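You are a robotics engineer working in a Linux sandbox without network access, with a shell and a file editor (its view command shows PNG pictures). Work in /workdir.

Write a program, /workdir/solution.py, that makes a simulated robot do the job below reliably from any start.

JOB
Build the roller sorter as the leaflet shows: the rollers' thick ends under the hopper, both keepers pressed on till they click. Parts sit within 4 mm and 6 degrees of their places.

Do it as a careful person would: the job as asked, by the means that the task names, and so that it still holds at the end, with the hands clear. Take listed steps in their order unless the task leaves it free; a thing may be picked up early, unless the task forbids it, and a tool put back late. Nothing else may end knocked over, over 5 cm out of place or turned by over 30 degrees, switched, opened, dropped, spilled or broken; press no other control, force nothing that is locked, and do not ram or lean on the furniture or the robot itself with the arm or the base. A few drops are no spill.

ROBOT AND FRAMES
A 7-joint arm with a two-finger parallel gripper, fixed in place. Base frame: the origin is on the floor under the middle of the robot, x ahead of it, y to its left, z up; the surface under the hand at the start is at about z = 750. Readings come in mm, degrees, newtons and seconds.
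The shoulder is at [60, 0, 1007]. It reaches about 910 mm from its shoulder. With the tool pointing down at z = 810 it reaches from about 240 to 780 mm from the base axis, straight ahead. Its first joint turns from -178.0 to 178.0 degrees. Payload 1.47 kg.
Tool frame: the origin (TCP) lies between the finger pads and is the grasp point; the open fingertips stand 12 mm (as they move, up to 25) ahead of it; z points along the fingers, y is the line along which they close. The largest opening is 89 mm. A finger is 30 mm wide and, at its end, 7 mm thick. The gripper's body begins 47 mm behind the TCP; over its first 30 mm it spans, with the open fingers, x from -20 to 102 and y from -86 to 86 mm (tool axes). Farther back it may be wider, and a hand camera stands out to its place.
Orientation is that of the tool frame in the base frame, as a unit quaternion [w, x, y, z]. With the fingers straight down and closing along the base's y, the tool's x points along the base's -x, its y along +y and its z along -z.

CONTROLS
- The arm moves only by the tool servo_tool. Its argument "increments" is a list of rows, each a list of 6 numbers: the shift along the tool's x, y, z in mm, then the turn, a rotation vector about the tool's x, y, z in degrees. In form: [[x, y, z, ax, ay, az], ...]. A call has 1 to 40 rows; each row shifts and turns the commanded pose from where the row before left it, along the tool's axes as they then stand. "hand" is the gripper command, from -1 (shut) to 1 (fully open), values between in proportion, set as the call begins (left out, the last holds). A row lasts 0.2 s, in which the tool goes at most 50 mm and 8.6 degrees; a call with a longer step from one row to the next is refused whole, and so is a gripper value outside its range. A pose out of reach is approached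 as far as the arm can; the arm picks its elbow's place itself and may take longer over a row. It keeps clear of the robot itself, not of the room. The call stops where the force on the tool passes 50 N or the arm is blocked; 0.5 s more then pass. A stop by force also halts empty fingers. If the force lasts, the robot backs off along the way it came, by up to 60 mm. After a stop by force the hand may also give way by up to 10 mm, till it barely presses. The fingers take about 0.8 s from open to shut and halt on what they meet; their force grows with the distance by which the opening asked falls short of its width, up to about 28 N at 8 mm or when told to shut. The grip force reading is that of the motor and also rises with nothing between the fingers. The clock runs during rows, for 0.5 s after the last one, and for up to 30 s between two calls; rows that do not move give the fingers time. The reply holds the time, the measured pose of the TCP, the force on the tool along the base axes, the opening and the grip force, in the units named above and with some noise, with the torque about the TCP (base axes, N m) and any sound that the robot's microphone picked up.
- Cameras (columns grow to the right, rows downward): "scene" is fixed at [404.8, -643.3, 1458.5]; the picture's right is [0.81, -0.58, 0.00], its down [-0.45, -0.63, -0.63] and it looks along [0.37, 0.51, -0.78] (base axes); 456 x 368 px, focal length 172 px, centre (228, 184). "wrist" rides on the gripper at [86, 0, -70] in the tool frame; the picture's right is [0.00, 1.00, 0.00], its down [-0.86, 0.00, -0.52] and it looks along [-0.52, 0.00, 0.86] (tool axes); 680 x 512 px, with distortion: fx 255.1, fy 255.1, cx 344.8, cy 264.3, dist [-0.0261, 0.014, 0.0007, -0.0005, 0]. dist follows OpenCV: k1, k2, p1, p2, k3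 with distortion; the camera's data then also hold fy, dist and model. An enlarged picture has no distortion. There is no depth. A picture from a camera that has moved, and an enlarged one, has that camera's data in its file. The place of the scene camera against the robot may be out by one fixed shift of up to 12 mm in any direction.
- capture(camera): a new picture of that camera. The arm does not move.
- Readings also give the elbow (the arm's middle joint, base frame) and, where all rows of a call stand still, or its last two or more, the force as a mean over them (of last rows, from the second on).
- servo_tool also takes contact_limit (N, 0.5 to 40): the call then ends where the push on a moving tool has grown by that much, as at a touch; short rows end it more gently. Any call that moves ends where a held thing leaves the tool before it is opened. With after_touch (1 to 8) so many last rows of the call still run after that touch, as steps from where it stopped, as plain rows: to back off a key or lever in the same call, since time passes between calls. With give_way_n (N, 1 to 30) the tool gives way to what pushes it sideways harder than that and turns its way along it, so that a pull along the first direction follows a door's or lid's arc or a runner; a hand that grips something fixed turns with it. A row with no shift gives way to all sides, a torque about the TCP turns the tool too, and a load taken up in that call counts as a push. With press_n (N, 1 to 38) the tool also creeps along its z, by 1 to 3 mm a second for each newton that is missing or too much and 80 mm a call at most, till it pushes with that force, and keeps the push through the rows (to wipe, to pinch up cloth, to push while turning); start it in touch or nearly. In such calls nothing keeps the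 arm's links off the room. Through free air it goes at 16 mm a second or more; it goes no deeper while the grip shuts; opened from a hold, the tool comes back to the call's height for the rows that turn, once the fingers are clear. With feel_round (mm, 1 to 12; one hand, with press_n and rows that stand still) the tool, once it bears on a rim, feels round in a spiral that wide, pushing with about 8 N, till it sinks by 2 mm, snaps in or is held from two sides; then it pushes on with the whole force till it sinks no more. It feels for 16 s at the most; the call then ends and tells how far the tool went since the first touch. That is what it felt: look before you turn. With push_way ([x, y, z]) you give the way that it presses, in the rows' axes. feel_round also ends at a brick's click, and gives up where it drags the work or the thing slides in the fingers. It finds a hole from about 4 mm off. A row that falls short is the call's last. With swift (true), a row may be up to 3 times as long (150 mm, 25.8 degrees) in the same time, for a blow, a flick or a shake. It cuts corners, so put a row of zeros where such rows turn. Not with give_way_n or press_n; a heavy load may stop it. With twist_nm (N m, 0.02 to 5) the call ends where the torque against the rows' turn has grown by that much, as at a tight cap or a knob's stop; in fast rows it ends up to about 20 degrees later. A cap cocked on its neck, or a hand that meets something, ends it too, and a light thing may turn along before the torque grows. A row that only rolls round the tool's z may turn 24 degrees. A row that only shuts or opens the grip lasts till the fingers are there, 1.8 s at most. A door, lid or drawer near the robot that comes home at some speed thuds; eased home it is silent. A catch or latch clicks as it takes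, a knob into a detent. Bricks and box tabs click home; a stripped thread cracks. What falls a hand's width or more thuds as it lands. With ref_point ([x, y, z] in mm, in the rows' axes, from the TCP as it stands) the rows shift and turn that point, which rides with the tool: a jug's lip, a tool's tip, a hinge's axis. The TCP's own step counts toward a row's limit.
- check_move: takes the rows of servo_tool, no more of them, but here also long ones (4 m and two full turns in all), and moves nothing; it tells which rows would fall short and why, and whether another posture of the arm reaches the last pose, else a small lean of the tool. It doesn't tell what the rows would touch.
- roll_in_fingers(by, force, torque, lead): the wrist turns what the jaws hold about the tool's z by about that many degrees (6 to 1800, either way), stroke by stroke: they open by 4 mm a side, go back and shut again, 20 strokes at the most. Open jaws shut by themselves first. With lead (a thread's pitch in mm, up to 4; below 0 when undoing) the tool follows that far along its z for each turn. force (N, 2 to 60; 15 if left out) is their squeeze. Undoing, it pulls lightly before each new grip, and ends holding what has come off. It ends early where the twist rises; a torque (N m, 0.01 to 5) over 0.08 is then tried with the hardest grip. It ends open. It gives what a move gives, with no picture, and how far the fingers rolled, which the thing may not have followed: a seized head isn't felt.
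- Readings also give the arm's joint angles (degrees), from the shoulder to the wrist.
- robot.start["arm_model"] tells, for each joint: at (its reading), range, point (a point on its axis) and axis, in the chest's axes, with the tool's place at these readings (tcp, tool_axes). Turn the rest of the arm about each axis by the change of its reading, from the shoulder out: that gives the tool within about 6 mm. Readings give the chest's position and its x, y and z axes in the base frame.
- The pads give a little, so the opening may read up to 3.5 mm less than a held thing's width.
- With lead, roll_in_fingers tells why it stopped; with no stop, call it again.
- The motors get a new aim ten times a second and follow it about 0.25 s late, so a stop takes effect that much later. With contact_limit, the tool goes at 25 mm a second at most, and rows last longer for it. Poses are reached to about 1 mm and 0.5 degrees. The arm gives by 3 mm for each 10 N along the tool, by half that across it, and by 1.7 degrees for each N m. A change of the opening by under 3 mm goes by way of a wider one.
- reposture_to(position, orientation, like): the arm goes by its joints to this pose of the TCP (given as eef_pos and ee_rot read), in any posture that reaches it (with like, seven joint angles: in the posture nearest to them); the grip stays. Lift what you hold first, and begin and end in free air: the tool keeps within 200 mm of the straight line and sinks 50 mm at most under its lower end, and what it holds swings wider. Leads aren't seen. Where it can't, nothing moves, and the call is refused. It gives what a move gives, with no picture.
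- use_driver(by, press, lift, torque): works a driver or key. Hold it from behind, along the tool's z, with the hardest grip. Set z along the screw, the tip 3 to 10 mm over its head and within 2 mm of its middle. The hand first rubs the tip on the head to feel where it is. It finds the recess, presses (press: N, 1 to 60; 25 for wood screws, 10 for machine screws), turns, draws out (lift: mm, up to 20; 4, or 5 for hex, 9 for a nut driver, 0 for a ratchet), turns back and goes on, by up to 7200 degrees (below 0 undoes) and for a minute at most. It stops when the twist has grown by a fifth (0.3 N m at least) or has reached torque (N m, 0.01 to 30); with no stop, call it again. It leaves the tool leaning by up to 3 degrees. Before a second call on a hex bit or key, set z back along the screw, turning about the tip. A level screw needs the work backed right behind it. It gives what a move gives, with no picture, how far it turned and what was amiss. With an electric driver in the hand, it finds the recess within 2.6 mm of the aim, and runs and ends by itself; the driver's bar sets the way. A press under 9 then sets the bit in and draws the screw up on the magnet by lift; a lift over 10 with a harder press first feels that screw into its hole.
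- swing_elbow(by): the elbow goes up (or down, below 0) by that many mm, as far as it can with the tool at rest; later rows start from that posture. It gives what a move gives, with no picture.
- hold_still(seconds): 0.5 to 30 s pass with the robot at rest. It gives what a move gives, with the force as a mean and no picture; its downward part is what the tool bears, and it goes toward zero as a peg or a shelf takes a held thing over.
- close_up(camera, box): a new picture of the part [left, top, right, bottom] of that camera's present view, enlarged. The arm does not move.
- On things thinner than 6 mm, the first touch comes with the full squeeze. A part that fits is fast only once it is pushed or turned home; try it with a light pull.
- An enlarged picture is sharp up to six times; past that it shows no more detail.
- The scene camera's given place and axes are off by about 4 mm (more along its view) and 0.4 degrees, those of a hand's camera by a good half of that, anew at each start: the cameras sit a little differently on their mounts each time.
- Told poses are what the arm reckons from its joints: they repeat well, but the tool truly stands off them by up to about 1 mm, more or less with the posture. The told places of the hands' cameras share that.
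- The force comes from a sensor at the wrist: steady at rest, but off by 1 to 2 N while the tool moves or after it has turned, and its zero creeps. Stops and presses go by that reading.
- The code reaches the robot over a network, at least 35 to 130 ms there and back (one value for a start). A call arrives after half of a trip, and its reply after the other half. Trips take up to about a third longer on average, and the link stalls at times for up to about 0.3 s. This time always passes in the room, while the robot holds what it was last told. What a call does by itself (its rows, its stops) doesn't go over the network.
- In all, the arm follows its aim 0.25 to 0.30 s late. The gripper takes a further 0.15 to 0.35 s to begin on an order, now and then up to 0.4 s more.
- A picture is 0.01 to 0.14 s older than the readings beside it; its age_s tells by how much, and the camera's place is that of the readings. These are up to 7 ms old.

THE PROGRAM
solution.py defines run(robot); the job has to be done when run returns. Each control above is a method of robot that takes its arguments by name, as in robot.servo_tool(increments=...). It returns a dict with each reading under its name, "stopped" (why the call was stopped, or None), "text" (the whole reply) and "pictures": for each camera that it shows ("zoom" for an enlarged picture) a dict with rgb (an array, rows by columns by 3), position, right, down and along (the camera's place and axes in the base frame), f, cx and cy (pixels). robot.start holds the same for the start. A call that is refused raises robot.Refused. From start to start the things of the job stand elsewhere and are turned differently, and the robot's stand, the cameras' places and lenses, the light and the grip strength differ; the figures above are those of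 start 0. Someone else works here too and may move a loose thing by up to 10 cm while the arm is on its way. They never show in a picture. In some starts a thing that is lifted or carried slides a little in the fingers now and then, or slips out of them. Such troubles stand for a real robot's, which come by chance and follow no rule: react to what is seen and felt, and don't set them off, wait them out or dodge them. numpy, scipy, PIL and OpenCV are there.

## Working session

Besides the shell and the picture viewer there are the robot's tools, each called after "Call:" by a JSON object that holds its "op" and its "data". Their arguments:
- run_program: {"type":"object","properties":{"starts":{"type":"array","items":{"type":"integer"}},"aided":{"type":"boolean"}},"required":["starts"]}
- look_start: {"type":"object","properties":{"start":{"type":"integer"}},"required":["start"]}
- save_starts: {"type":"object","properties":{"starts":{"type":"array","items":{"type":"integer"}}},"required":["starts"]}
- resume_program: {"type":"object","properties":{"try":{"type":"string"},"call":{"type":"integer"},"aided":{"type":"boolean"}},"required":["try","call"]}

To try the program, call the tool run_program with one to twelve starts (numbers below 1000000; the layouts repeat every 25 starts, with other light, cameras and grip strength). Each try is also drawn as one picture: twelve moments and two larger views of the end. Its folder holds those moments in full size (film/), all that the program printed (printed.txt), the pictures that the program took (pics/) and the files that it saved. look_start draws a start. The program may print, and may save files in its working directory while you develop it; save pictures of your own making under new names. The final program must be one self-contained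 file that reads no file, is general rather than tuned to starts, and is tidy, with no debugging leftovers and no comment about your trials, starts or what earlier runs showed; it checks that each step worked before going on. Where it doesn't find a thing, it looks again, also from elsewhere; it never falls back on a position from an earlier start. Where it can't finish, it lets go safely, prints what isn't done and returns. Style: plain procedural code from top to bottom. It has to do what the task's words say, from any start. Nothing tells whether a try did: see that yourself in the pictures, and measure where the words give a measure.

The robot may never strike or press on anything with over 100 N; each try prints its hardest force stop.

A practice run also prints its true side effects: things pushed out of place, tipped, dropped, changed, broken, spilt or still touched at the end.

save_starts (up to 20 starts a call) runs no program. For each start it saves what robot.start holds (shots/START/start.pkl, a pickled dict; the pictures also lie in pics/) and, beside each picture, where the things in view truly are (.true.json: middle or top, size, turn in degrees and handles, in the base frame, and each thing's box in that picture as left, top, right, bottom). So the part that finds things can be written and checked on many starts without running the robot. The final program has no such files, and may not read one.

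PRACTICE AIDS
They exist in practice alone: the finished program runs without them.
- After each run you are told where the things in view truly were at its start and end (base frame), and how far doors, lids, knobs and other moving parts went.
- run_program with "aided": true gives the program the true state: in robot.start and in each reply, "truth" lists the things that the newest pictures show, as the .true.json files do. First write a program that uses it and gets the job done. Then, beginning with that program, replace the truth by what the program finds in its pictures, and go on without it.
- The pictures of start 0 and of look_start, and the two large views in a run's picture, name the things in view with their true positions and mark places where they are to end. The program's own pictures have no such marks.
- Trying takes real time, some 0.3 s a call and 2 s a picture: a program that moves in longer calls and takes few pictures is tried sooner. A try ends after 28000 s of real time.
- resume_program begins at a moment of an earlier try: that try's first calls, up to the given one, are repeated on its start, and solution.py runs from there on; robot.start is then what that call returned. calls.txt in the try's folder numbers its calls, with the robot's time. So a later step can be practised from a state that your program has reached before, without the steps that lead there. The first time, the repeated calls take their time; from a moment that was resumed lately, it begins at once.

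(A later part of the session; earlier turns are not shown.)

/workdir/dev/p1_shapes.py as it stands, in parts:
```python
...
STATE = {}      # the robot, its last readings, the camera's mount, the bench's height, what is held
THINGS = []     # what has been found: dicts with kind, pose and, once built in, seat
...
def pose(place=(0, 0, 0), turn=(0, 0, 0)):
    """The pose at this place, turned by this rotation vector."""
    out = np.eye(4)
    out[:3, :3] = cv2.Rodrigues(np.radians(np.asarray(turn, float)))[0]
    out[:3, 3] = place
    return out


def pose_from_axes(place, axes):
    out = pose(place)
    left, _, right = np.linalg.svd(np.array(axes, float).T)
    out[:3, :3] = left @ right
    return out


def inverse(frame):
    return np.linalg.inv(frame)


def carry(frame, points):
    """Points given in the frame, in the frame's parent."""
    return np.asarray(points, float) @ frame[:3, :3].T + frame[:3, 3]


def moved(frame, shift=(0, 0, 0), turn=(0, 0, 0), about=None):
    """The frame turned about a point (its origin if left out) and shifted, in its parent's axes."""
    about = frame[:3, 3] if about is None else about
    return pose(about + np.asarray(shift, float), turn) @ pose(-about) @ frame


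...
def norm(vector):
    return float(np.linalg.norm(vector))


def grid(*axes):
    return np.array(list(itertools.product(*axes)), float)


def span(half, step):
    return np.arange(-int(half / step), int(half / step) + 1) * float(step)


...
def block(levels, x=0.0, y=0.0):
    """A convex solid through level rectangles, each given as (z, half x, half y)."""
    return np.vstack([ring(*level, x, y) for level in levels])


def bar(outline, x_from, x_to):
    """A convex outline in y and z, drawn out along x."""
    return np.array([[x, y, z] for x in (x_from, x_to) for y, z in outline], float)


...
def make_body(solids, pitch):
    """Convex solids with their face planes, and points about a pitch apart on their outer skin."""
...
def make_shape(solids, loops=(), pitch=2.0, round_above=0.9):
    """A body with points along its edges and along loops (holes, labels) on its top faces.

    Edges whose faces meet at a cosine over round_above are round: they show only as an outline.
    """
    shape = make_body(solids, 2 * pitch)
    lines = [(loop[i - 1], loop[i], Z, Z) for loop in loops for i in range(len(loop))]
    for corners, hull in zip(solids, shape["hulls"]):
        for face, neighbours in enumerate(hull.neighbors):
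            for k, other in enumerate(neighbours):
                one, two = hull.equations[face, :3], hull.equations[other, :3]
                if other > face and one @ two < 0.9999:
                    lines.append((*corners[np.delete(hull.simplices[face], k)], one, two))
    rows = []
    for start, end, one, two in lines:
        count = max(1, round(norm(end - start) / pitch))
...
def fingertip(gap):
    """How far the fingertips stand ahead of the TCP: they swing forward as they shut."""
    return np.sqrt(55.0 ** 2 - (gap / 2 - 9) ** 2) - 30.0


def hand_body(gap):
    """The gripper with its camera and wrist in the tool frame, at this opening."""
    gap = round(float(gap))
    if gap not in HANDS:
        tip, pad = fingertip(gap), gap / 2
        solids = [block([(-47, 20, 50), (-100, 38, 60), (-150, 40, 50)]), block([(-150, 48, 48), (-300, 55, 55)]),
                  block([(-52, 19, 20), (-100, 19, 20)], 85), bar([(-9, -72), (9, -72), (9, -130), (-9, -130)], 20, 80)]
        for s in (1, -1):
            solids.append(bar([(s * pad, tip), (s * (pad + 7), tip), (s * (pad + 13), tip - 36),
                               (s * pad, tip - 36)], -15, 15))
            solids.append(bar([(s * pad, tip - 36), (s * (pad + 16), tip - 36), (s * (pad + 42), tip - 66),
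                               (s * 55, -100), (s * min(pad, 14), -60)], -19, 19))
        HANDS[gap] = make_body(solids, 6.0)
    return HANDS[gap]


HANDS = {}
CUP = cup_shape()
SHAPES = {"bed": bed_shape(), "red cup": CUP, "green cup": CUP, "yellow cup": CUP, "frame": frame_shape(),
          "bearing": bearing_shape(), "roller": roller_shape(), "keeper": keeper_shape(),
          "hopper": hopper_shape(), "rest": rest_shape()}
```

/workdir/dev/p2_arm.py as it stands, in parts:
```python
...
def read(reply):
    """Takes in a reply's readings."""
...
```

```bash
cd /workdir; python3 - <<'E'
import pickle,numpy as np
from PIL import Image
d=pickle.load(open('runs/006_start100/survey.pkl','rb'))
W=Image.new('RGB',(680*3,512*2))
for i,v in enumerate(d['views']):
    W.paste(Image.fromarray(v['wide']['rgb']).rotate(180),((i%3)*680,(i//3)*512))
    print({k:x for k,x in v['wide'].items() if k!='rgb'})
W.paste(Image.fromarray(d['start']['pictures']['wrist']['rgb']),(2*680,512))
W.save('/tmp/m.png')
print(d['views'][0]['truth'][:3])
print(d['start'].keys())
for t in d['start']['truth']: print(t['name'],t['centre'],t['size'],t['yaw'])
E
ls runs/003_start0/*.pkl | tr '\n' ' '; ls runs/004_start7/*.pkl | tr '\n' ' '
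```

```text
{'position': array([ 479.5,  243. , 1150. ]), 'right': array([ 0.4994, -0.8665,  0.0024]), 'down': array([-0.8317, -0.4786,  0.2817]), 'along': array([-0.2429, -0.1426, -0.9595]), 'f': 255.1, 'cx': 344.8, 'cy': 264.3, 'fy': 255.1, 'dist': array([-0.0261,  0.014 ,  0.0007, -0.0005,  0.    ]), 'model': 'radial', 'age_s': 0.117}
{'position': array([ 627.9,  370. , 1164.5]), 'right': array([ 0.5427, -0.84  ,  0.0025]), 'down': array([-0.84  , -0.5427,  0.0078]), 'along': array([-0.0052, -0.0063, -1.    ]), 'f': 255.1, 'cx': 344.8, 'cy': 264.3, 'fy': 255.1, 'dist': array([-0.0261,  0.014 ,  0.0007, -0.0005,  0.    ]), 'model': 'radial', 'age_s': 0.1}
{'position': array([ 7.1690e+02, -3.0000e-01,  1.1651e+03]), 'right': array([ 0.0044, -1.    , -0.0027]), 'down': array([-1.    , -0.0044,  0.003 ]), 'along': array([-0.003 ,  0.0027, -1.    ]), 'f': 255.1, 'cx': 344.8, 'cy': 264.3, 'fy': 255.1, 'dist': array([-0.0261,  0.014 ,  0.0007, -0.0005,  0.    ]), 'model': 'radial', 'age_s': 0.123}
{'position': array([ 608.6, -396.1, 1165. ]), 'right': array([-5.858e-01, -8.104e-01,  8.000e-04]), 'down': array([-0.8104,  0.5858,  0.0065]), 'along': array([-0.0057,  0.0032, -1.    ]), 'f': 255.1, 'cx': 344.8, 'cy': 264.3, 'fy': 255.1, 'dist': array([-0.0261,  0.014 ,  0.0007, -0.0005,  0.    ]), 'model': 'radial', 'age_s': 0.103}
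{'position': array([ 479.6, -242.1, 1150.3]), 'right': array([-4.972e-01, -8.676e-01,  1.000e-04]), 'down': array([-0.8326,  0.4772,  0.2811]), 'along': array([-0.2439,  0.1396, -0.9597]), 'f': 255.1, 'cx': 344.8, 'cy': 264.3, 'fy': 255.1, 'dist': array([-0.0261,  0.014 ,  0.0007, -0.0005,  0.    ]), 'model': 'radial', 'age_s': 0.107}
[{'name': 'sorter bed', 'centre': [499.0, -9.0, 817.0], 'size': [290.0, 144.0, 134.0], 'yaw': 132.0, 'tilt': 0, 'foot_top_z': [750.0, 884.0]}, {'name': 'red catch cup', 'centre': [719.0, -376.0, 771.0], 'size': [54.0, 52.0, 42.0], 'yaw': -24.0, 'tilt': 0, 'foot_top_z': [750.0, 792.0]}, {'name': 'green catch cup', 'centre': [702.0, -56.0, 771.0], 'size': [54.0, 52.0, 42.0], 'yaw': 63.0, 'tilt': 0, 'foot_top_z': [750.0, 792.0]}]
dict_keys(['stopped', 'text', 'time', 'eef_pos', 'ee_rot', 'contact_force', 'torque', 'grip_width', 'grasp_force', 'joint angles', 'elbow', 'chest position', 'chest axes', 'truth', 'pictures', 'arm_model'])
sorter bed [499.0, -9.0, 817.0] [290.0, 144.0, 134.0] 132.0
red catch cup [719.0, -376.0, 771.0] [54.0, 52.0, 42.0] -24.0
green catch cup [702.0, -56.0, 771.0] [54.0, 52.0, 42.0] 63.0
yellow catch cup [419.0, -383.0, 771.0] [54.0, 52.0, 42.0] -156.0
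end frame [582.0, 230.0, 796.0] [20.0, 84.0, 93.0] -69.0
bronze bearing [661.0, 217.0, 760.0] [32.0, 28.0, 20.0] -97.0
bronze bearing [666.0, 285.0, 760.0] [32.0, 28.0, 20.0] -47.0
end frame [480.0, 249.0, 796.0] [20.0, 84.0, 93.0] -86.0
bronze bearing [343.0, 179.0, 760.0] [32.0, 28.0, 20.0] 96.0
bronze bearing [563.0, 335.0, 760.0] [32.0, 28.0, 20.0] -38.0
stepped roller [599.0, -232.0, 773.0] [33.0, 33.0, 271.0] 94.0
stepped roller [604.0, -293.0, 773.0] [33.0, 33.0, 271.0] 94.0
blue hopper [829.0, 271.0, 772.0] [54.0, 96.0, 44.0] -51.0
orange keeper [363.0, 343.0, 756.0] [20.0, 84.0, 12.0] -128.0
orange keeper [510.0, 436.0, 756.0] [20.0, 84.0, 12.0] 156.0
roller rest [608.0, -261.0, 763.0] [240.0, 104.0, 26.0] 4.0
runs/003_start0/bear0.pkl runs/003_start0/bear1.pkl runs/003_start0/bear2.pkl runs/003_start0/bear3.pkl runs/003_start0/bed0.pkl runs/003_start0/bed1.pkl runs/003_start0/bed2.pkl runs/003_start0/bed3.pkl runs/003_start0/cup0.pkl runs/003_start0/cup1.pkl runs/003_start0/cup2.pkl runs/003_start0/cup3.pkl runs/003_start0/frame0.pkl runs/003_start0/frame1.pkl runs/003_start0/frame2.pkl runs/003_start0/frame3.pkl runs/003_start0/keep0.pkl runs/003_start0/keep1.pkl runs/003_start0/keep2.pkl runs/003_start0/keep3.pkl runs/003_start0/leaf0.pkl runs/003_start0/leaf1.pkl runs/003_start0/leaf2.pkl runs/003_start0/leaf3.pkl runs/003_start0/leaf4.pkl runs/003_start0/leaf5.pkl runs/003_start0/leaf6.pkl runs/003_start0/leaf7.pkl runs/003_start0/leaf8.pkl runs/003_start0/roll0.pkl runs/003_start0/roll1.pkl runs/003_start0/roll2.pkl runs/003_start0/roll3.pkl runs/004_start7/bed0.pkl runs/004_start7/bed1.pkl runs/004_start7/bed2.pkl runs/004_start7/bed3.pkl runs/004_start7/bed4.pkl runs/004_start7/bed5.pkl runs/004_start7/fing0.pkl runs/004_start7/fing1.pkl runs/004_start7/fing2.pkl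 runs/004_start7/fing3.pkl runs/004_start7/fing4.pkl runs/004_start7/fing5.pkl runs/004_start7/grip0.pkl runs/004_start7/grip1.pkl runs/004_start7/grip2.pkl runs/004_start7/grip3.pkl runs/004_start7/grip4.pkl runs/004_start7/grip5.pkl runs/004_start7/hop0.pkl runs/004_start7/hop1.pkl runs/004_start7/hop2.pkl runs/004_start7/hop3.pkl runs/004_start7/hop4.pkl runs/004_start7/hop5.pkl runs/004_start7/hop6.pkl runs/004_start7/hop7.pkl runs/004_start7/rollA0.pkl runs/004_start7/rollA1.pkl runs/004_start7/rollA2.pkl runs/004_start7/rollA3.pkl runs/004_start7/rollA4.pkl runs/004_start7/rollB1.pkl 
```

View /tmp/m.png

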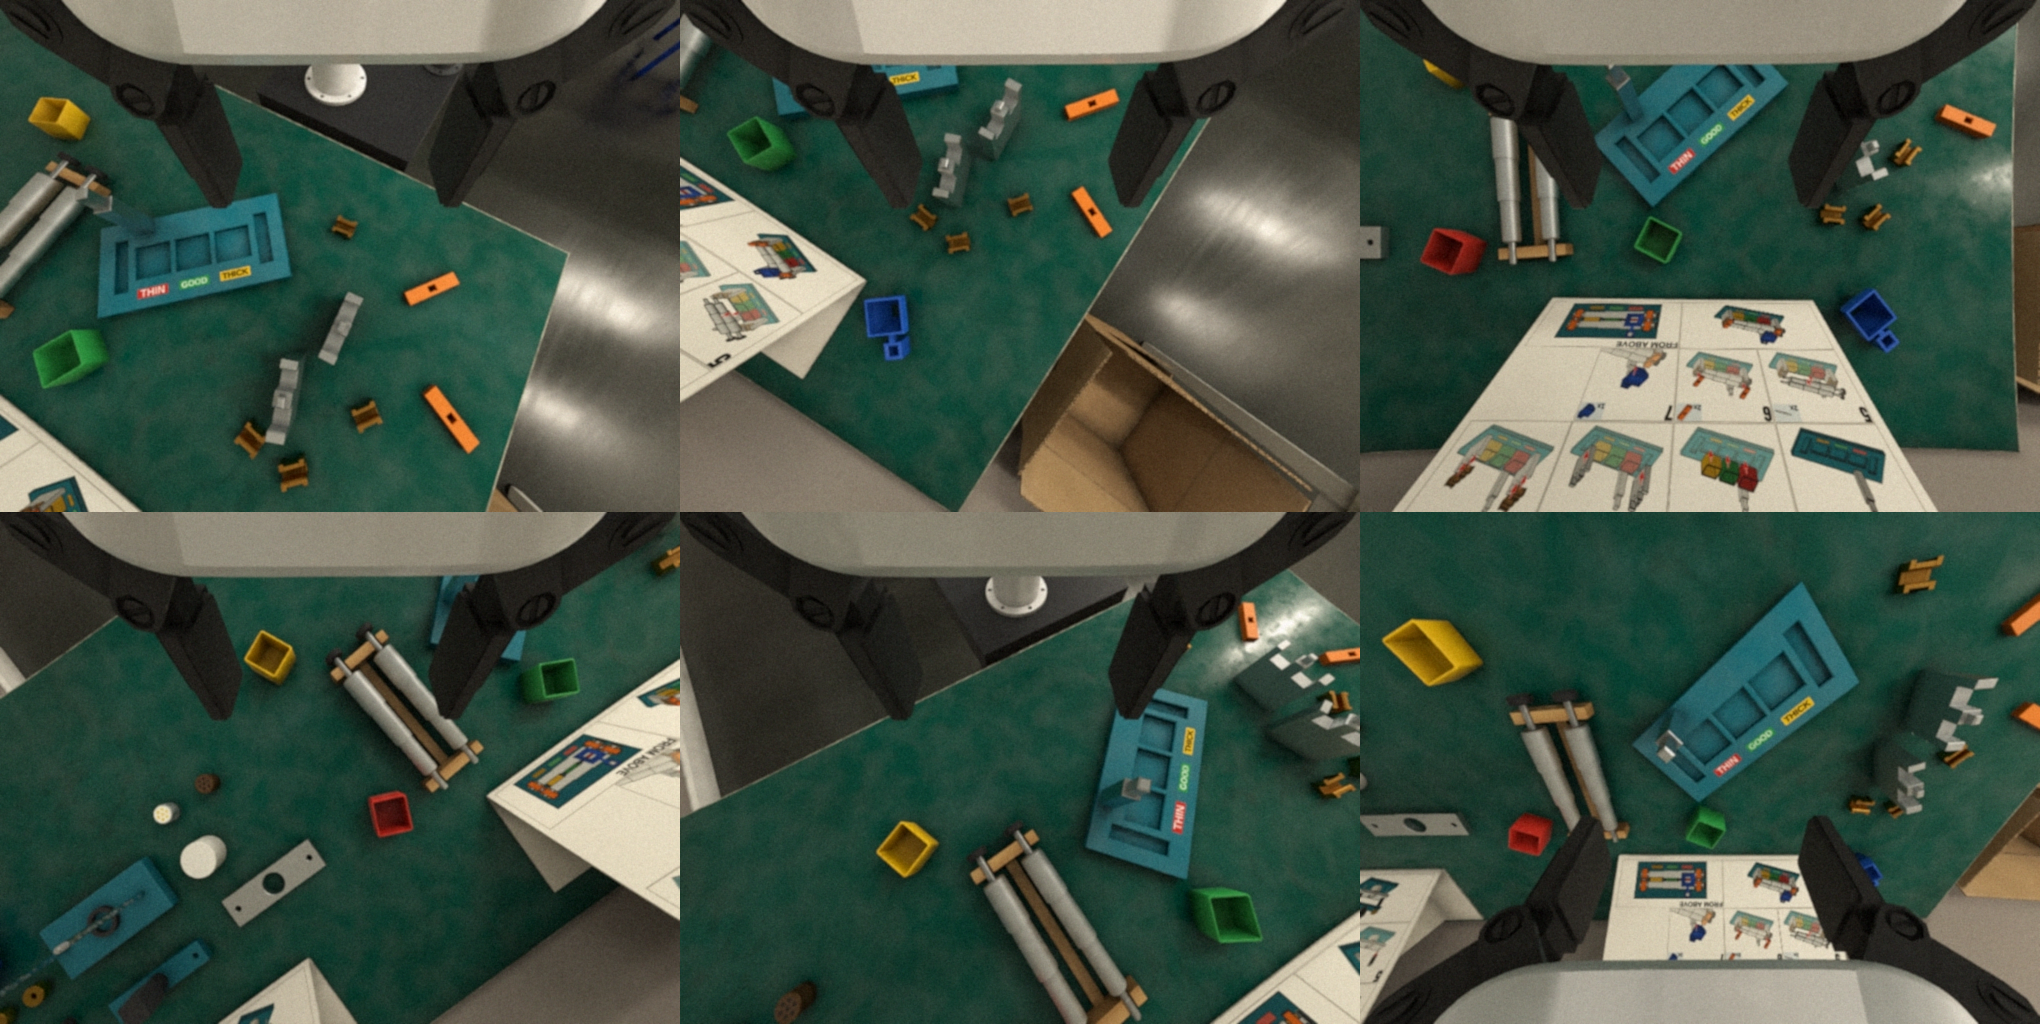

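```bash
cd /workdir; df -h . | tail -1; ls runs/006_start100/pics | head -8; cat runs/006_start100/calls.txt | head -8 | cut -c1-250
python3 - <<'E'
import re
s=open('dev/p1_shapes.py').read()
s=s.replace('''    lines = [(loop[i - 1], loop[i], Z, Z) for loop in loops for i in range(len(loop))]
''','''    top = np.cumsum([0] + [len(loop) for loop in loops])
    lines = [(loop[i - 1], loop[i], Z, Z) for loop in loops for i in range(len(loop))]
''') if False else s
old=s[s.index('def hand_body(gap):'):s.index('HANDS = {}')]
new='''def hand_body(gap, with_camera=True):
    """The gripper with its wrist in the tool frame, at this opening."""
    key = (round(float(gap)), with_camera)
    if key not in HANDS:
        tip, pad = fingertip(key[0]), key[0] / 2
        solids = [block([(-47, 26, 50), (-100, 38, 60), (-150, 40, 50)], 6), block([(-150, 48, 48), (-300, 55, 55)])]
        for s in (1, -1):
            solids.append(bar([(s * pad, tip), (s * (pad + 7), tip), (s * (pad + 13), tip - 36),
                               (s * pad, tip - 36)], -15, 15))
            solids.append(bar([(s * pad, tip - 36), (s * (pad + 16), tip - 36), (s * (pad + 42), tip - 66),
                               (s * 55, -100), (s * min(pad, 14), -60)], -19, 19))
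        if with_camera:
            solids += [block([(-52, 19, 20), (-100, 19, 20)], 85),
                       bar([(-9, -72), (9, -72), (9, -130), (-9, -130)], 20, 80)]
        HANDS[key] = make_body(solids, 6.0)
    return HANDS[key]


'''
s=s.replace(old,new)
open('dev/p1_shapes.py','w').write(s)
E
cat > dev/p3_see.py <<'E'


# ---------------------------------------------------------------- pictures

def view_of(picture):
    """A picture without distortion, with its camera's pose and the hand that stands in it."""
    rgb = np.ascontiguousarray(picture["rgb"], np.uint8)
    focal, centre = np.array([picture["f"], picture.get("fy", picture["f"])]), np.array([picture["cx"], picture["cy"]])
    if picture.get("dist") is not None:
        lens = np.array([[focal[0], 0, centre[0]], [0, focal[1], centre[1]], [0, 0, 1]])
        rgb = cv2.undistort(rgb, lens, np.array(picture["dist"], float))
    told = pose_from_axes(picture["position"], [picture["right"], picture["down"], picture["along"]])
    image = cv2.GaussianBlur(rgb.astype(np.float32), (0, 0), 0.8)
    return {"image": image, "focal": focal, "centre": centre, "told": told, "camera": told @ STATE["mount"],
            "size": np.array(rgb.shape[1::-1]), "grain": float(np.median(slopes(image)[0])),
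            "hand": {"shape": hand_body(STATE["gap"], False), "pose": STATE["tool"]}}


def take():
    """A picture of the wrist camera."""
    STATE["wide"] = view_of(STATE["robot"].capture(camera="wrist")["pictures"]["wrist"])
    return STATE["wide"]


def take_close(points):
    """An enlarged picture that shows these points."""
    wide = dict(STATE["wide"], camera=STATE["tool"] @ inverse(STATE["wide"]["hand"]["pose"]) @ STATE["wide"]["camera"])
    pixels = np.clip(project(wide, points), 0, wide["size"])
    low, high = pixels.min(axis=0), pixels.max(axis=0)
    half = wide["size"] / 2 * np.clip(((high - low + 10) / wide["size"]).max(), 1 / 6, 0.95)
    middle = np.clip((low + high) / 2, half, wide["size"] - half)
    box = [int(round(value)) for value in np.r_[middle - half, middle + half]]
    return view_of(STATE["robot"].close_up(camera="wrist", box=box)["pictures"]["zoom"])


def slopes(image):
    """How steeply the colour changes at each pixel, and in which direction."""
    dx, dy = (cv2.Sobel(image, cv2.CV_32F, *order, scale=1 / 8) for order in [(1, 0), (0, 1)])
    xx, yy, xy = (dx * dx).sum(axis=2), (dy * dy).sum(axis=2), (dx * dy).sum(axis=2)
    return np.sqrt(xx + yy), np.arctan2(2 * xy, xx - yy) / 2


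def project(view, points):
    local = (np.asarray(points) - view["camera"][:3, 3]) @ view["camera"][:3, :3]
    return local[..., :2] / np.maximum(local[..., 2:], 1.0) * view["focal"] + view["centre"]


def rays_of(view, pixels):
    flat = (np.asarray(pixels, float) - view["centre"]) / view["focal"]
    return np.concatenate([flat, np.ones_like(flat[..., :1])], axis=-1) @ view["camera"][:3, :3].T


def at_height(view, pixels, height):
    """Where the pixels' rays come down to this height."""
    eye, rays = view["camera"][:3, 3], rays_of(view, pixels)
    return eye + rays * (height - eye[2]) / np.minimum(rays[..., 2:], -0.01)


def in_picture(view, pixels, border=3):
    return ((pixels >= border) & (pixels <= view["size"] - 1 - border)).all(axis=-1)


def sample(layer, pixels):
    """The layer's values at the nearest pixels."""
    return layer[np.clip(np.rint(pixels[..., 1]).astype(int), 0, layer.shape[0] - 1),
                 np.clip(np.rint(pixels[..., 0]).astype(int), 0, layer.shape[1] - 1)]


def hidden(points, eye, things, margin=-0.1):
    """Which of the points the things, grown by the margin, hide from the eye."""
    out = np.zeros(len(points), bool)
    for thing in things:
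        shape, back = thing["shape"], inverse(thing["pose"])
        local = carry(back, points)
        rays = carry(back, eye) - local
        nearest = np.clip(((shape["middle"] - local) * rays).sum(axis=1) / (rays ** 2).sum(axis=1), 0, 1)
        passing = np.linalg.norm(local + nearest[:, None] * rays - shape["middle"], axis=1)
        near = np.flatnonzero(passing < shape["radius"] + max(margin, 0))
        for planes in shape["planes"] if len(near) else []:
            rate = rays[near] @ planes[:, :3].T
            crossing = -(local[near] @ planes[:, :3].T + planes[:, 3] - margin) / np.where(abs(rate) < 1e-9, 1e-9, rate)
            enters = np.maximum(np.where(rate < -1e-9, crossing, -1).max(axis=1), 0)
            out[near] |= enters < np.where(rate >= -1e-9, crossing, 1).min(axis=1)
    return out


def covered(view, things, margin):
    """A mask of the pixels in which these things stand."""
    columns, rows = view["size"] // 4
    pixels = (grid(range(rows), range(columns))[:, ::-1] + 0.5) * view["size"] / [columns, rows] - 0.5
    eye = view["camera"][:3, 3]
    mask = hidden(eye + 1500 * rays_of(view, pixels), eye, things, margin).reshape(rows, columns)
    return cv2.resize(mask.astype(np.uint8), tuple(view["size"]), interpolation=cv2.INTER_NEAREST) > 0


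def colour_mask(view, kind):
    """The pixels that have this kind's colour. Green cup and bench are told apart by the bench's own hue."""
    if "hsv" not in view:
        view["hsv"] = cv2.cvtColor(cv2.GaussianBlur(view["image"], (0, 0), 0.7) / 255, cv2.COLOR_RGB2HSV)
    hue, saturation, value = view["hsv"].transpose(2, 0, 1)
    hue_from, hue_to, saturation_from, saturation_to, darkest = COLOURS[kind]
    if kind in ("bench", "green cup", "bed"):
        hue = hue - STATE["bench hue"]
    return (((hue - hue_from) % 360 <= hue_to - hue_from) & (saturation >= saturation_from)
            & (saturation <= saturation_to) & (value >= darkest))


def learn_bench_hue(view):
    hue, saturation, _ = cv2.cvtColor(view["image"] / 255, cv2.COLOR_RGB2HSV).transpose(2, 0, 1)
    STATE["bench hue"] = float(np.median(hue[(saturation > 0.35) & (abs(hue - 160) < 35)]))


COLOURS = {     # hue from and to, saturation from and to, least brightness
    "bench": (-25, 22, 0.2, 1, 0.06), "bed": (13, 48, 0.35, 1, 0.2), "green cup": (-60, -13, 0.4, 1, 0.12),
    "red cup": (-20, 15, 0.5, 1, 0.12), "yellow cup": (30, 62, 0.5, 1, 0.25), "keeper": (14, 48, 0.4, 1, 0.55),
    "bearing": (15, 62, 0.4, 1, 0.14), "rest": (18, 55, 0.25, 0.8, 0.25), "hopper": (200, 245, 0.45, 1, 0.12),
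    "frame": (0, 360, 0, 0.3, 0.36), "roller": (0, 360, 0, 0.3, 0.33)}


# ---------------------------------------------------------------- fitting shapes to pictures

def new_thing(kind, frame):
    return {"kind": kind, "shape": SHAPES[kind], "pose": frame}


def middle_of(thing):
    return carry(thing["pose"], thing["shape"]["middle"])


def corners_of(thing):
    return carry(thing["pose"], thing["shape"]["corners"])


def others(*things):
    return [other for other in THINGS if not any(other is thing for thing in things)]


def facing(shape, eyes, chosen=slice(None)):
    """Which edge points show toward an eye, or toward each of several, given in the shape's frame."""
    one, two = (eyes @ faces[chosen].T > (faces * shape["edges"]).sum(axis=1)[chosen]
                for faces in (shape["one"], shape["two"]))
    return np.where(shape["rounded"][chosen], one != two, one | two)


def seen_edges(view, thing, blockers):
    """The thing's edge points that the picture should show, with their directions and shares."""
    shape, frame, eye = thing["shape"], thing["pose"], view["camera"][:3, 3]
    points = carry(frame, shape["edges"])
    shown = np.flatnonzero(facing(shape, carry(inverse(frame), eye)) & in_picture(view, project(view, points)))
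    lifted = points[shown] + 2.0 * shape["on_loop"][shown, None] * frame[:3, 2]
    shown = shown[~hidden(lifted, eye, [thing] + blockers) & ~hidden(lifted, eye, [view["hand"]], 1.0)]
    return points[shown], shape["along"][shown] @ frame[:3, :3].T, shape["share"][shown]


def edge_offsets(view, points, along, window):
    """For each edge point: its normal in the picture, the way to the best edge along it, and how sure that is."""
    pixels = project(view, points)
    tangents = project(view, points + 0.1 * along) - pixels
    tangents /= np.linalg.norm(tangents, axis=1)[:, None] + 1e-12
    normals = tangents[:, ::-1] * [-1, 1]
    steps = np.arange(-np.ceil(window) - 1.5, np.ceil(window) + 1.6, 0.5)
    profile = 0
    for aside in (-2, 0, 2):
        spots = (pixels[:, None] + steps[:, None] * normals[:, None] + aside * tangents[:, None]).astype(np.float32)
        profile = profile + cv2.remap(view["image"], spots, None, cv2.INTER_LINEAR, borderMode=cv2.BORDER_REPLICATE)
    slope, steps = np.linalg.norm(profile[:, 2:] - profile[:, :-2], axis=2) / 3, steps[2:-2]
    before, here, after = slope[:, :-2], slope[:, 1:-1], slope[:, 2:]
    merit = ((here > before) & (here >= after)) * np.sqrt(here) * np.exp(-(steps / window) ** 2)
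    best = np.arange(len(points)), merit.argmax(axis=1)
    bend = np.minimum(before[best] - 2 * here[best] + after[best], -1e-6)
    offsets = steps[best[1]] + np.clip(0.25 * (before[best] - after[best]) / bend, -0.5, 0.5)
    return normals, offsets, (merit[best] > 0) * np.clip(here[best] / (1.5 * view["grain"] + 0.5) - 0.7, 0, 1)


def fit(view, group, blockers, slack, start=3.0, axes=None):
    """Moves a rigid group of things till its edges lie on the picture's; gives the share of them that does.

    slack: how far it may be off in the six freedoms of axes (upright ones through its middle if left out).
    start: how far, in mm, an edge is first sought.
    """
    axes = pose(middle_of(group[0])) if axes is None else axes
    eye, turn = view["camera"][:3, 3], view["camera"][:3, :3]
    scale = view["focal"][0] / max((middle_of(group[0]) - eye) @ turn[:, 2], 60.0)
    last = np.clip(0.3 * scale, 1.5, 2.5)
    total, support = np.zeros(6), 0.0
    for turn_number, window in enumerate(np.r_[np.geomspace(max(start * scale, last), last, 7), last]):
        if turn_number % 3 == 0:
            edges = [seen_edges(view, thing, blockers + [one for one in group if one is not thing]) for thing in group]
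            points, along, share = (np.concatenate(column) for column in zip(*edges))
        if len(points) < 12:
            return 0.0
        normals, offsets, sure = edge_offsets(view, points, along, window)
        support = float(share @ (sure * (abs(offsets) < 0.7 * last)) / share.sum())
        local = (points - eye) @ turn
        across = np.c_[normals, -(normals * local[:, :2]).sum(axis=1) / local[:, 2]] @ turn.T @ axes[:3, :3]
        rows = np.c_[across, np.radians(np.cross(carry(inverse(axes), points), across))]
        pixel = local[:, 2] / view["focal"][0]
        weights = share * sure / (1 + (2.5 * offsets / window) ** 2) / (0.1 + 0.15 * window * pixel) ** 2
        weights *= 60 / max(share.sum(), 60)
        prior = 1 / np.asarray(slack, float) ** 2
        step = np.linalg.solve(rows.T * weights @ rows + np.diag(prior), rows.T @ (weights * offsets * pixel) - prior * total)
        total += step
        change = axes @ pose(step[:3], step[3:]) @ inverse(axes)
        points, along = carry(change, points), along @ change[:3, :3].T
        for thing in group:
            thing["pose"] = change @ thing["pose"]
    return support


def colour_cover(view, thing, blockers):
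    """The share of the thing's upper faces that has its colour, and the share of them that is in sight."""
    shape, eye = thing["shape"], view["camera"][:3, 3]
    points, normals = carry(thing["pose"], shape["skin"]), shape["normals"] @ thing["pose"][:3, :3].T
    upper = points[(normals[:, 2] > 0.6) & (((eye - points) * normals).sum(axis=1) > 0)]
    upper = upper[~hidden(upper, eye, [thing])]
    pixels = project(view, upper)
    pixels = pixels[in_picture(view, pixels) & ~hidden(upper, eye, blockers + [view["hand"]])]
    if len(pixels) < 8:
        return 0.0, 0.0
    return float(sample(grown(colour_mask(view, thing["kind"]), 1), pixels).mean()), len(pixels) / len(upper)


def grown(mask, by):
    return cv2.dilate(mask.astype(np.uint8), cv2.getStructuringElement(cv2.MORPH_ELLIPSE, (2 * by + 1,) * 2)) > 0


def cues(view, kind, near, blockers):
    """For a rough search: a smaller view with its edges by direction, the kind's colour and the open pixels."""
    across = view["focal"][0] * SHAPES[kind]["radius"] / norm(near - view["camera"][:3, 3])
    size = np.rint(view["size"] * np.clip(max(60, 0.8 * SHAPES[kind]["radius"]) / across, 0.2, 1)).astype(int)
    shrink = size / view["size"]
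    small = dict(view, size=size, focal=view["focal"] * shrink, centre=(view["centre"] + 0.5) * shrink - 0.5)
    steep, angle = slopes(cv2.resize(view["image"], tuple(size), interpolation=cv2.INTER_AREA))
    strong = np.clip((steep - np.median(steep)) / (2 * np.median(steep) + 4), 0, 1)
    strong *= (steep / (cv2.dilate(steep, np.ones((3, 3))) + 1e-6)) ** 2
    edges = np.dstack([strong * np.cos(angle - k * np.pi / 8) ** 8 for k in range(8)]).astype(np.float32)
    colour = cv2.resize(colour_mask(view, kind).astype(np.float32), tuple(size), interpolation=cv2.INTER_AREA)
    free = ~covered(small, [view["hand"]] + blockers, 0.5)
    free[[0, -1]] = free[:, [0, -1]] = False
    return small, edges, colour, free


def rough_scores(small, edges, colour, free, shape, poses, chosen, skin):
    """How well each of many poses agrees with the edges and the colour."""
    turns, places = poses[:, :3, :3], poses[:, None, :3, 3]
    eyes = ((small["camera"][:3, 3] - places) @ turns)[:, 0]
    turns = turns.transpose(0, 2, 1)
    pixels = project(small, shape["edges"][chosen] @ turns + places)
    tangents = project(small, (shape["edges"] + shape["along"])[chosen] @ turns + places) - pixels
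    direction = np.rint(np.arctan2(tangents[..., 0], -tangents[..., 1]) * 8 / np.pi).astype(int) % 8
    flat = np.clip(np.rint(pixels).astype(int), 0, small["size"] - 1)
    shown = facing(shape, eyes, chosen) * shape["share"][chosen]
    counted = shown * free[flat[..., 1], flat[..., 0]]
    on_edges = (counted * edges[flat[..., 1], flat[..., 0], direction]).sum(axis=1)
    on_edges /= 0.7 * counted.sum(axis=1) + 0.3 * shown.sum(axis=1) + 1e-6
    pixels = project(small, shape["skin"][skin] @ turns + places)
    upper = (turns[:, :, 2] @ shape["normals"][skin].T > 0.6) * sample(free, pixels)
    return (0.05 + on_edges) * (0.1 + (upper * sample(colour, pixels)).sum(axis=1) / (upper.sum(axis=1) + 2))


def search(view, kind, guesses, spread, blockers, slack, axes=None):
    """Seeks a thing round each guessed pose, by ever finer scatters; gives the best one and its match.

    spread: how far it may be off in the six freedoms of axes (upright ones through its middle if left out).
    """
    shape, dice = SHAPES[kind], np.random.default_rng(0)
    chosen, skin = (dice.permutation(len(shape[name]))[:count] for name, count in [("edges", 320), ("skin", 200)])
    best = np.array(guesses)
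    small, edges, colour, free = cues(view, kind, carry(best[0], shape["middle"]), blockers)
    scale = small["focal"][0] / norm(carry(best[0], shape["middle"]) - view["camera"][:3, 3])
    spread = np.array(spread, float)
    for _ in range(6):
        blur = np.clip(0.12 * scale * max(spread[:3].max(), np.radians(spread[3:].max()) * shape["radius"]), 0.8, 6)
        soft = cv2.GaussianBlur(cv2.dilate(edges, np.ones((2 * int(blur * 0.7) + 1,) * 2)), (0, 0), blur * 0.7)
        rated = []
        for guess in best:
            draws = dice.uniform(-1, 1, (200, 6)) * spread * (np.arange(200) > 0)[:, None]
            changes = np.tile(np.eye(4), (200, 1, 1))
            changes[:, :3, :3], changes[:, :3, 3] = Rotation.from_rotvec(np.radians(draws[:, 3:])).as_matrix(), draws[:, :3]
            about = pose(carry(guess, shape["middle"])) if axes is None else axes
            poses = about @ changes @ inverse(about) @ guess
            scores = rough_scores(small, soft, colour, free, shape, poses, chosen, skin)
            rated.append((scores.max(), poses[scores.argmax()]))
        rated.sort(key=lambda entry: -entry[0])
        best, spread = [frame for _, frame in rated[:max(5, len(rated) * 3 // 5)]], spread * 0.55
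    found = []
    for frame in best[:5]:
        thing = new_thing(kind, frame)
        support = fit(view, [thing], blockers, slack, 2.0 / scale, axes)
        found.append((support * min(1.0, colour_cover(view, thing, blockers)[0] / 0.75), thing))
    match, thing = max(found, key=lambda entry: entry[0])
    return thing, match


ON_BENCH = (10, 10, 0.3, 0.05, 0.05, 10)
E
cat > dev/lib.py <<'E'
import pickle,glob,time,sys,os
os.environ.setdefault('OMP_NUM_THREADS','1')
for f in sorted(glob.glob('/workdir/dev/p[0-9]_*.py')): exec(compile(open(f).read(),f,'exec'))
NAMES={'sorter bed':'bed','end frame':'frame','bronze bearing':'bearing','stepped roller':'roller','orange keeper':'keeper','blue hopper':'hopper','red catch cup':'red cup','green catch cup':'green cup','yellow catch cup':'yellow cup','roller rest':'rest'}
SYM={'bed':360,'hopper':360,'roller':360}
def true_thing(t):
    k=NAMES[t['name']]; yaw=t['yaw']-(90 if k=='roller' else 0); T=pose(turn=Z*yaw); T[:3,3]=np.array(t['centre'])-T[:3,:3]@SHAPES[k]['middle']
    return new_thing(k,T)
def yaw_of(T): return np.degrees(np.arctan2(T[1,0],T[0,0]))
def err(a,b):
    s=SYM.get(a['kind'],180); return np.r_[middle_of(a)-middle_of(b),(yaw_of(a['pose'])-yaw_of(b['pose'])+s/2)%s-s/2]
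def overlay(view,things,k=1.0,blockers=(),rot=True):
    o=cv2.resize(np.clip(view['image'],0,255).astype(np.uint8),None,fx=k,fy=k,interpolation=cv2.INTER_CUBIC)
    for t in things:
        P,A,S=seen_edges(view,t,[b for b in list(things)+list(blockers) if b is not t])
        if len(P)==0: continue
        n,d,w=edge_offsets(view,P,A,2.0)
        for a,ww,d_ in zip(project(view,P),w,d): cv2.circle(o,tuple(np.round(((a+.5)*k-.5)*16).astype(int)),12,(255,255,0) if ww>.3 and abs(d_)<1.3 else (255,0,255),-1,cv2.LINE_AA,4)
    return np.ascontiguousarray(o[::-1,::-1]) if rot else o
def sheet(ims,out='/tmp/m.png',cols=3,labels=None):
    h=max(i.shape[0] for i in ims); w=max(i.shape[1] for i in ims); W=np.zeros((h*((len(ims)+cols-1)//cols),w*cols,3),np.uint8)
    for i,im in enumerate(ims):
        im=np.ascontiguousarray(im)
        if labels: cv2.putText(im,labels[i],(4,16),0,.55,(255,255,255),1,cv2.LINE_AA)
        W[i//cols*h:i//cols*h+im.shape[0],i%cols*w:i%cols*w+im.shape[1]]=im
    cv2.imwrite(out,W[:,:,::-1])
np.set_printoptions(precision=2,suppress=True,linewidth=200)
E
cat > /tmp/t1.py <<'E'
exec(open('/workdir/dev/lib.py').read())
rng=np.random.default_rng(1); res={}; bad=[];lab=[]
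for f in sorted(glob.glob('runs/00[56]_*/survey.pkl'))[int(sys.argv[1])::int(sys.argv[2])]:
    d=pickle.load(open(f,'rb')); STATE.update(mount=np.eye(4),gap=88.8)
    for v in d['views']:
        STATE['tool']=v['tool']; w=view_of(v['wide'])
        if v is d['views'][0]: learn_bench_hue(w)
        for t,z in v['zooms']:
            T=true_thing(t); k=T['kind']; zv=view_of(z); r=SHAPES[k]['radius']
            off=np.r_[rng.uniform(-1,1,2)*r*.25,0]; y0=rng.uniform(0,30)
            g=[moved(T['pose'],off,Z*(a+y0),middle_of(T)) for a in range(0,SYM.get(k,180),30)]
            t0=time.time(); th,m=search(zv,k,g,[r*.5,r*.5,0,0,0,20],[],(10,10,2,.3,.3,10)); e=err(th,T)
            cc=colour_cover(zv,th,[])
            ok=norm(e[:2])<7 and abs(e[3])<4; res.setdefault(k,[]).append((ok,m,*cc,time.time()-t0))
            if not ok or m<.5: print(f[5:17],k,e,round(m,2),np.array(cc)); bad.append(cv2.resize(overlay(zv,[th]),None,fx=.7,fy=.7,interpolation=cv2.INTER_AREA)); lab.append(f'{k} {m:.2f} {ok}')
for k,r in res.items():
    r=np.array(r,float); print(k,len(r),int(r[:,0].sum()),'match',np.percentile(r[:,1],[0,20,50]),'cover',np.percentile(r[:,2],[0,20,50]),'t',r[:,4].mean().round(2))
if bad: sheet(bad[:16],cols=4,labels=lab)
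E
time python3 /tmp/t1.py 0 3
```

```text
/dev/vda        252G  2.0G   80G   3% /
000_scene.json
000_scene.png
000_wrist.json
000_wrist.png
002_wrist.json
002_wrist.png
003_zoom.json
003_zoom.png
1 3.9 s reposture_to
2 4.0 s capture
3 4.2 s close_up
4 4.3 s close_up
5 4.5 s close_up
6 4.6 s close_up
7 4.7 s close_up
8 4.8 s close_up
005_start26/ roller [-5.51  4.43  2.81  0.3 ] 0.74 [0.9  0.81]
005_start26/ roller [-43.11  14.17   2.     1.04] 0.3 [0.76 0.81]
006_start100 roller [  7.44 -59.77   0.35   0.37] 0.82 [0.76 0.82]
006_start259 roller [-8.2  59.69  1.67  0.04] 0.89 [0.82 1.  ]
006_start337 roller [69.14 53.38  0.64  3.64] 0.31 [0.86 0.79]
frame 10 10 match [0.88 0.88 0.92] cover [0.98 0.99 1.  ] t 0.66
bearing 20 20 match [0.68 0.82 0.87] cover [0.93 0.95 0.96] t 0.77
keeper 10 10 match [0.66 0.67 0.74] cover [0.94 0.95 0.96] t 0.68
hopper 5 5 match [0.93 0.93 0.95] cover [0.92 0.92 0.92] t 0.82
yellow cup 5 5 match [0.76 0.79 0.88] cover [0.99 1.   1.  ] t 0.63
roller 10 5 match [0.3  0.61 0.82] cover [0.76 0.77 0.8 ] t 0.89
red cup 5 5 match [0.81 0.9  0.94] cover [0.99 1.   1.  ] t 0.67
bed 5 5 match [0.73 0.83 0.86] cover [0.88 0.89 0.9 ] t 1.12
green cup 5 5 match [0.82 0.83 0.85] cover [0.99 1.   1.  ] t 0.63
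real	1m1.977s
user	1m1.472s
sys	0m0.518s
```

View /tmp/m.png

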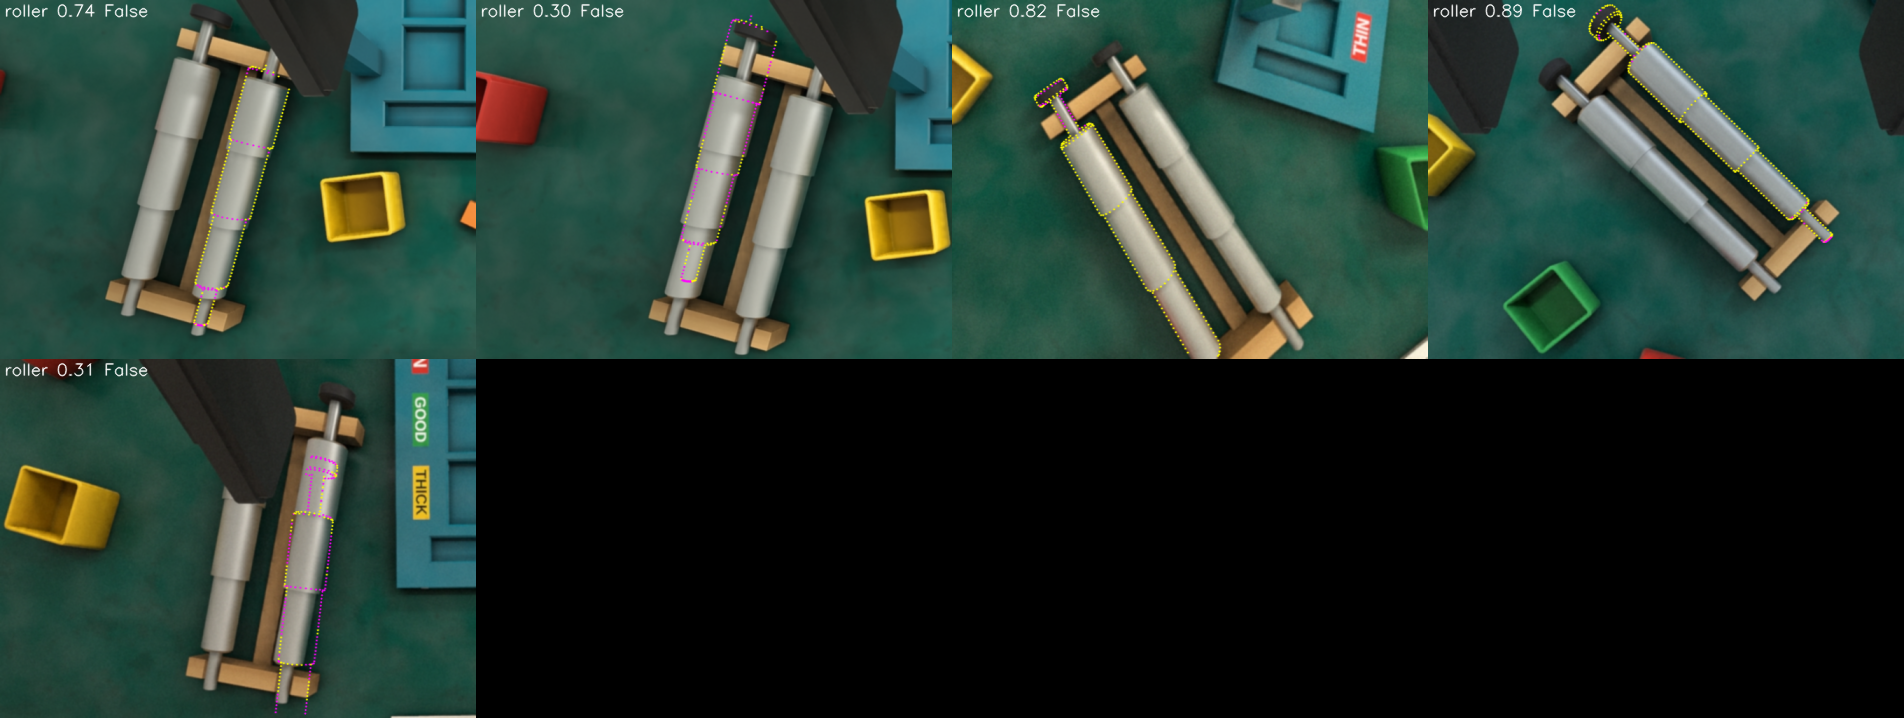

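```bash
cd /workdir; python3 - <<'E'
s=open('dev/p3_see.py').read()
a=s.index('def facing(shape'); b=s.index('def edge_offsets')
s=s[:a]+'''def shown_edges(thing, eye, blockers):
    """The thing's edge points that show toward the eye, with their directions and their shares of length."""
    shape, frame = thing["shape"], thing["pose"]
    to_eye = carry(inverse(frame), eye) - shape["edges"]
    one, two = ((faces * to_eye).sum(axis=1) > 0 for faces in (shape["one"], shape["two"]))
    shown = np.flatnonzero(np.where(shape["rounded"], one != two, one | two))
    lifted = carry(frame, shape["edges"][shown] + 2.0 * Z * shape["on_loop"][shown, None])
    shown = shown[~hidden(lifted, eye, [thing] + blockers)]
    return carry(frame, shape["edges"][shown]), shape["along"][shown] @ frame[:3, :3].T, shape["share"][shown]


def seen_edges(view, group, blockers):
    """The edge points of a group of things that the picture should show."""
    eye = view["camera"][:3, 3]
    edges = [shown_edges(thing, eye, blockers + [one for one in group if one is not thing]) for thing in group]
    points, along, share = (np.concatenate(column) for column in zip(*edges))
    seen = in_picture(view, project(view, points)) & ~hidden(points, eye, [view["hand"]], 1.0)
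    return points[seen], along[seen], share[seen]


def upper_faces(thing, eye):
    """Points on the faces that look up and toward the eye: they show the thing's own colour."""
    points, normals = carry(thing["pose"], thing["shape"]["skin"]), thing["shape"]["normals"] @ thing["pose"][:3, :3].T
    return points[(normals[:, 2] > 0.6) & (((eye - points) * normals).sum(axis=1) > 0)]


'''+s[b:]
s=s.replace('''            edges = [seen_edges(view, thing, blockers + [one for one in group if one is not thing]) for thing in group]
            points, along, share = (np.concatenate(column) for column in zip(*edges))
''','''            points, along, share = seen_edges(view, group, blockers)
''')
s=s.replace('''    shape, eye = thing["shape"], view["camera"][:3, 3]
    points, normals = carry(thing["pose"], shape["skin"]), shape["normals"] @ thing["pose"][:3, :3].T
    upper = points[(normals[:, 2] > 0.6) & (((eye - points) * normals).sum(axis=1) > 0)]
''','''    eye = view["camera"][:3, 3]
    upper = upper_faces(thing, eye)
''')
a=s.index('def rough_scores'); b=s.index('ON_BENCH')
s=s[:a]+'''def rough_scores(small, edges, colour, free, thing, changes, dice):
    """How well the thing agrees with the edges and the colour after each of many changes of pose."""
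    eye = small["camera"][:3, 3]
    points, along, share = shown_edges(thing, eye, [])
    few = dice.permutation(len(points))[:140]
    turns, shifts = changes[:, :3, :3].transpose(0, 2, 1), changes[:, None, :3, 3]
    pixels = project(small, points[few] @ turns + shifts)
    tangents = project(small, (points + along)[few] @ turns + shifts) - pixels
    direction = np.rint(np.arctan2(tangents[..., 0], -tangents[..., 1]) * 8 / np.pi).astype(int) % 8
    columns, rows = np.clip(np.rint(pixels).astype(int), 0, small["size"] - 1).transpose(2, 0, 1)
    counted = share[few] * free[rows, columns]
    on_edges = (counted * edges[rows, columns, direction]).sum(axis=1)
    on_edges /= 0.7 * counted.sum(axis=1) + 0.3 * share[few].sum() + 1e-6
    pixels = project(small, dice.permutation(upper_faces(thing, eye))[:60] @ turns + shifts)
    counted = sample(free, pixels)
    return (0.05 + on_edges) * (0.1 + (counted * sample(colour, pixels)).sum(axis=1) / (counted.sum(axis=1) + 2))


def anneal(hints, kind, guesses, spread, axes, rounds):
    """Scatters poses ever more finely round each guess, dropping the worse guesses; gives the rest, best first."""
    small, edges, colour, free = hints
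    shape, dice, spread = SHAPES[kind], np.random.default_rng(0), np.array(spread, float)
    scale = small["focal"][0] / norm(carry(guesses[0], shape["middle"]) - small["camera"][:3, 3])
    for number in range(rounds):
        blur = np.clip(0.1 * scale * max(spread[:3].max(), np.radians(spread[3:].max()) * shape["radius"]), 0.8, 4)
        soft = cv2.GaussianBlur(cv2.dilate(edges, np.ones((2 * int(blur * 0.7) + 1,) * 2)), (0, 0), blur * 0.7)
        draws = np.vstack([np.zeros(6), dice.uniform(-1, 1, (250, 6)) * spread])
        changes = np.tile(np.eye(4), (len(draws), 1, 1))
        changes[:, :3, :3], changes[:, :3, 3] = Rotation.from_rotvec(np.radians(draws[:, 3:])).as_matrix(), draws[:, :3]
        rated = []
        for guess in guesses:
            about = pose(carry(guess, shape["middle"])) if axes is None else axes
            tried = about @ changes @ inverse(about)
            scores = rough_scores(small, soft, colour, free, new_thing(kind, guess), tried, np.random.default_rng(number))
            rated.append((scores.max(), tried[scores.argmax()] @ guess))
        rated.sort(key=lambda entry: -entry[0])
        guesses, spread = [frame for _, frame in rated[:max(4, len(rated) * 3 // 5)]], spread * 0.55
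    return guesses[:4]


def look_alikes(kind, frame):
    """Poses that show nearly the same edges: turned by quarters, and long things shifted lengthwise."""
    middle = carry(frame, SHAPES[kind]["middle"])
    shifts = span(100, 10) if kind == "roller" else [0]
    turns = {"roller": (0, 180), "bed": (0, 180), "hopper": (0, 90, 180, 270)}.get(kind, (0, 90))
    return [moved(frame, shift * frame[:3, 0], turn * Z, middle) for turn in turns for shift in shifts]


def match_of(view, thing, blockers, slack, start, axes=None):
    """Fits the thing, and rates from 0 to 1 how well its edges and its colour then agree with the picture."""
    support = fit(view, [thing], blockers, slack, start, axes)
    return support * min(1.0, colour_cover(view, thing, blockers)[0] / 0.75)


def search(view, kind, guesses, spread, blockers, slack, axes=None):
    """Seeks a thing round each guessed pose; gives the best one and its match.

    spread: how far it may be off in the six freedoms of axes (upright ones through its middle if left out).
    """
    near = carry(guesses[0], SHAPES[kind]["middle"])
    hints = cues(view, kind, near, blockers)
    pixel = norm(near - view["camera"][:3, 3]) / hints[0]["focal"][0]
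    poses = anneal(hints, kind, guesses, spread, axes, 6)
    if axes is None:
        turn = np.degrees(5 * pixel / SHAPES[kind]["radius"])
        alikes = look_alikes(kind, poses[0]) + look_alikes(kind, poses[1])
        poses = poses[:2] + anneal(hints, kind, alikes, [5 * pixel, 5 * pixel, 0, 0, 0, turn], None, 4)
    things = [new_thing(kind, frame) for frame in poses]
    matches = [match_of(view, thing, blockers, slack, 2 * pixel, axes) for thing in things]
    return things[int(np.argmax(matches))], max(matches)


'''+s[b:]
open('dev/p3_see.py','w').write(s)
s=open('dev/lib.py').read()
s=s.replace("seen_edges(view,t,[b","seen_edges(view,[t],[b")
open('dev/lib.py','w').write(s)
s=open('/tmp/t1.py').read()
s=s.replace("            ok=norm","            if k=='roller': e=min([err(th,true_thing(u)) for u in v['truth'] if u['name']=='stepped roller'],key=norm)\n            ok=norm")
open('/tmp/t1.py','w').write(s)
E
export OMP_NUM_THREADS=1; (python3 /tmp/t1.py 1 2 > /tmp/o1 &) ; time python3 /tmp/t1.py 0 2; sleep 5; cat /tmp/o1
```

```text
006_start337 green cup [-1.8   2.9  -4.01 89.86] 0.68 [0.99 1.  ]
frame 14 14 match [0.87 0.9  0.94] cover [0.99 1.   1.  ] t 0.66
bearing 28 28 match [0.81 0.85 0.89] cover [0.93 0.95 0.96] t 0.83
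keeper 14 14 match [0.65 0.68 0.72] cover [0.89 0.94 0.95] t 0.61
hopper 7 7 match [0.82 0.91 0.93] cover [0.92 0.92 0.94] t 0.75
yellow cup 7 7 match [0.76 0.8  0.81] cover [0.99 1.   1.  ] t 0.59
roller 14 14 match [0.83 0.87 0.9 ] cover [0.76 0.8  0.89] t 2.41
red cup 7 7 match [0.81 0.93 0.96] cover [0.99 0.99 1.  ] t 0.67
bed 6 6 match [0.83 0.84 0.85] cover [0.89 0.89 0.9 ] t 1.15
green cup 7 6 match [0.68 0.84 0.91] cover [0.99 1.   1.  ] t 0.62
frame 12 12 match [0.88 0.89 0.92] cover [0.98 0.99 1.  ] t 0.72
bearing 24 24 match [0.69 0.83 0.89] cover [0.93 0.94 0.95] t 0.83
keeper 12 12 match [0.68 0.72 0.77] cover [0.94 0.95 0.96] t 0.63
hopper 6 6 match [0.88 0.89 0.94] cover [0.9  0.92 0.94] t 0.81
red cup 6 6 match [0.83 0.85 0.91] cover [0.98 0.99 0.99] t 0.6
yellow cup 6 6 match [0.75 0.88 0.92] cover [0.79 0.99 0.99] t 0.59
bed 6 6 match [0.73 0.79 0.81] cover [0.88 0.88 0.89] t 1.08
green cup 5 5 match [0.83 0.85 0.88] cover [0.97 0.99 1.  ] t 0.62
roller 12 12 match [0.82 0.84 0.88] cover [0.76 0.79 0.8 ] t 2.57
real	1m46.695s
user	1m43.647s
sys	0m0.533s
```

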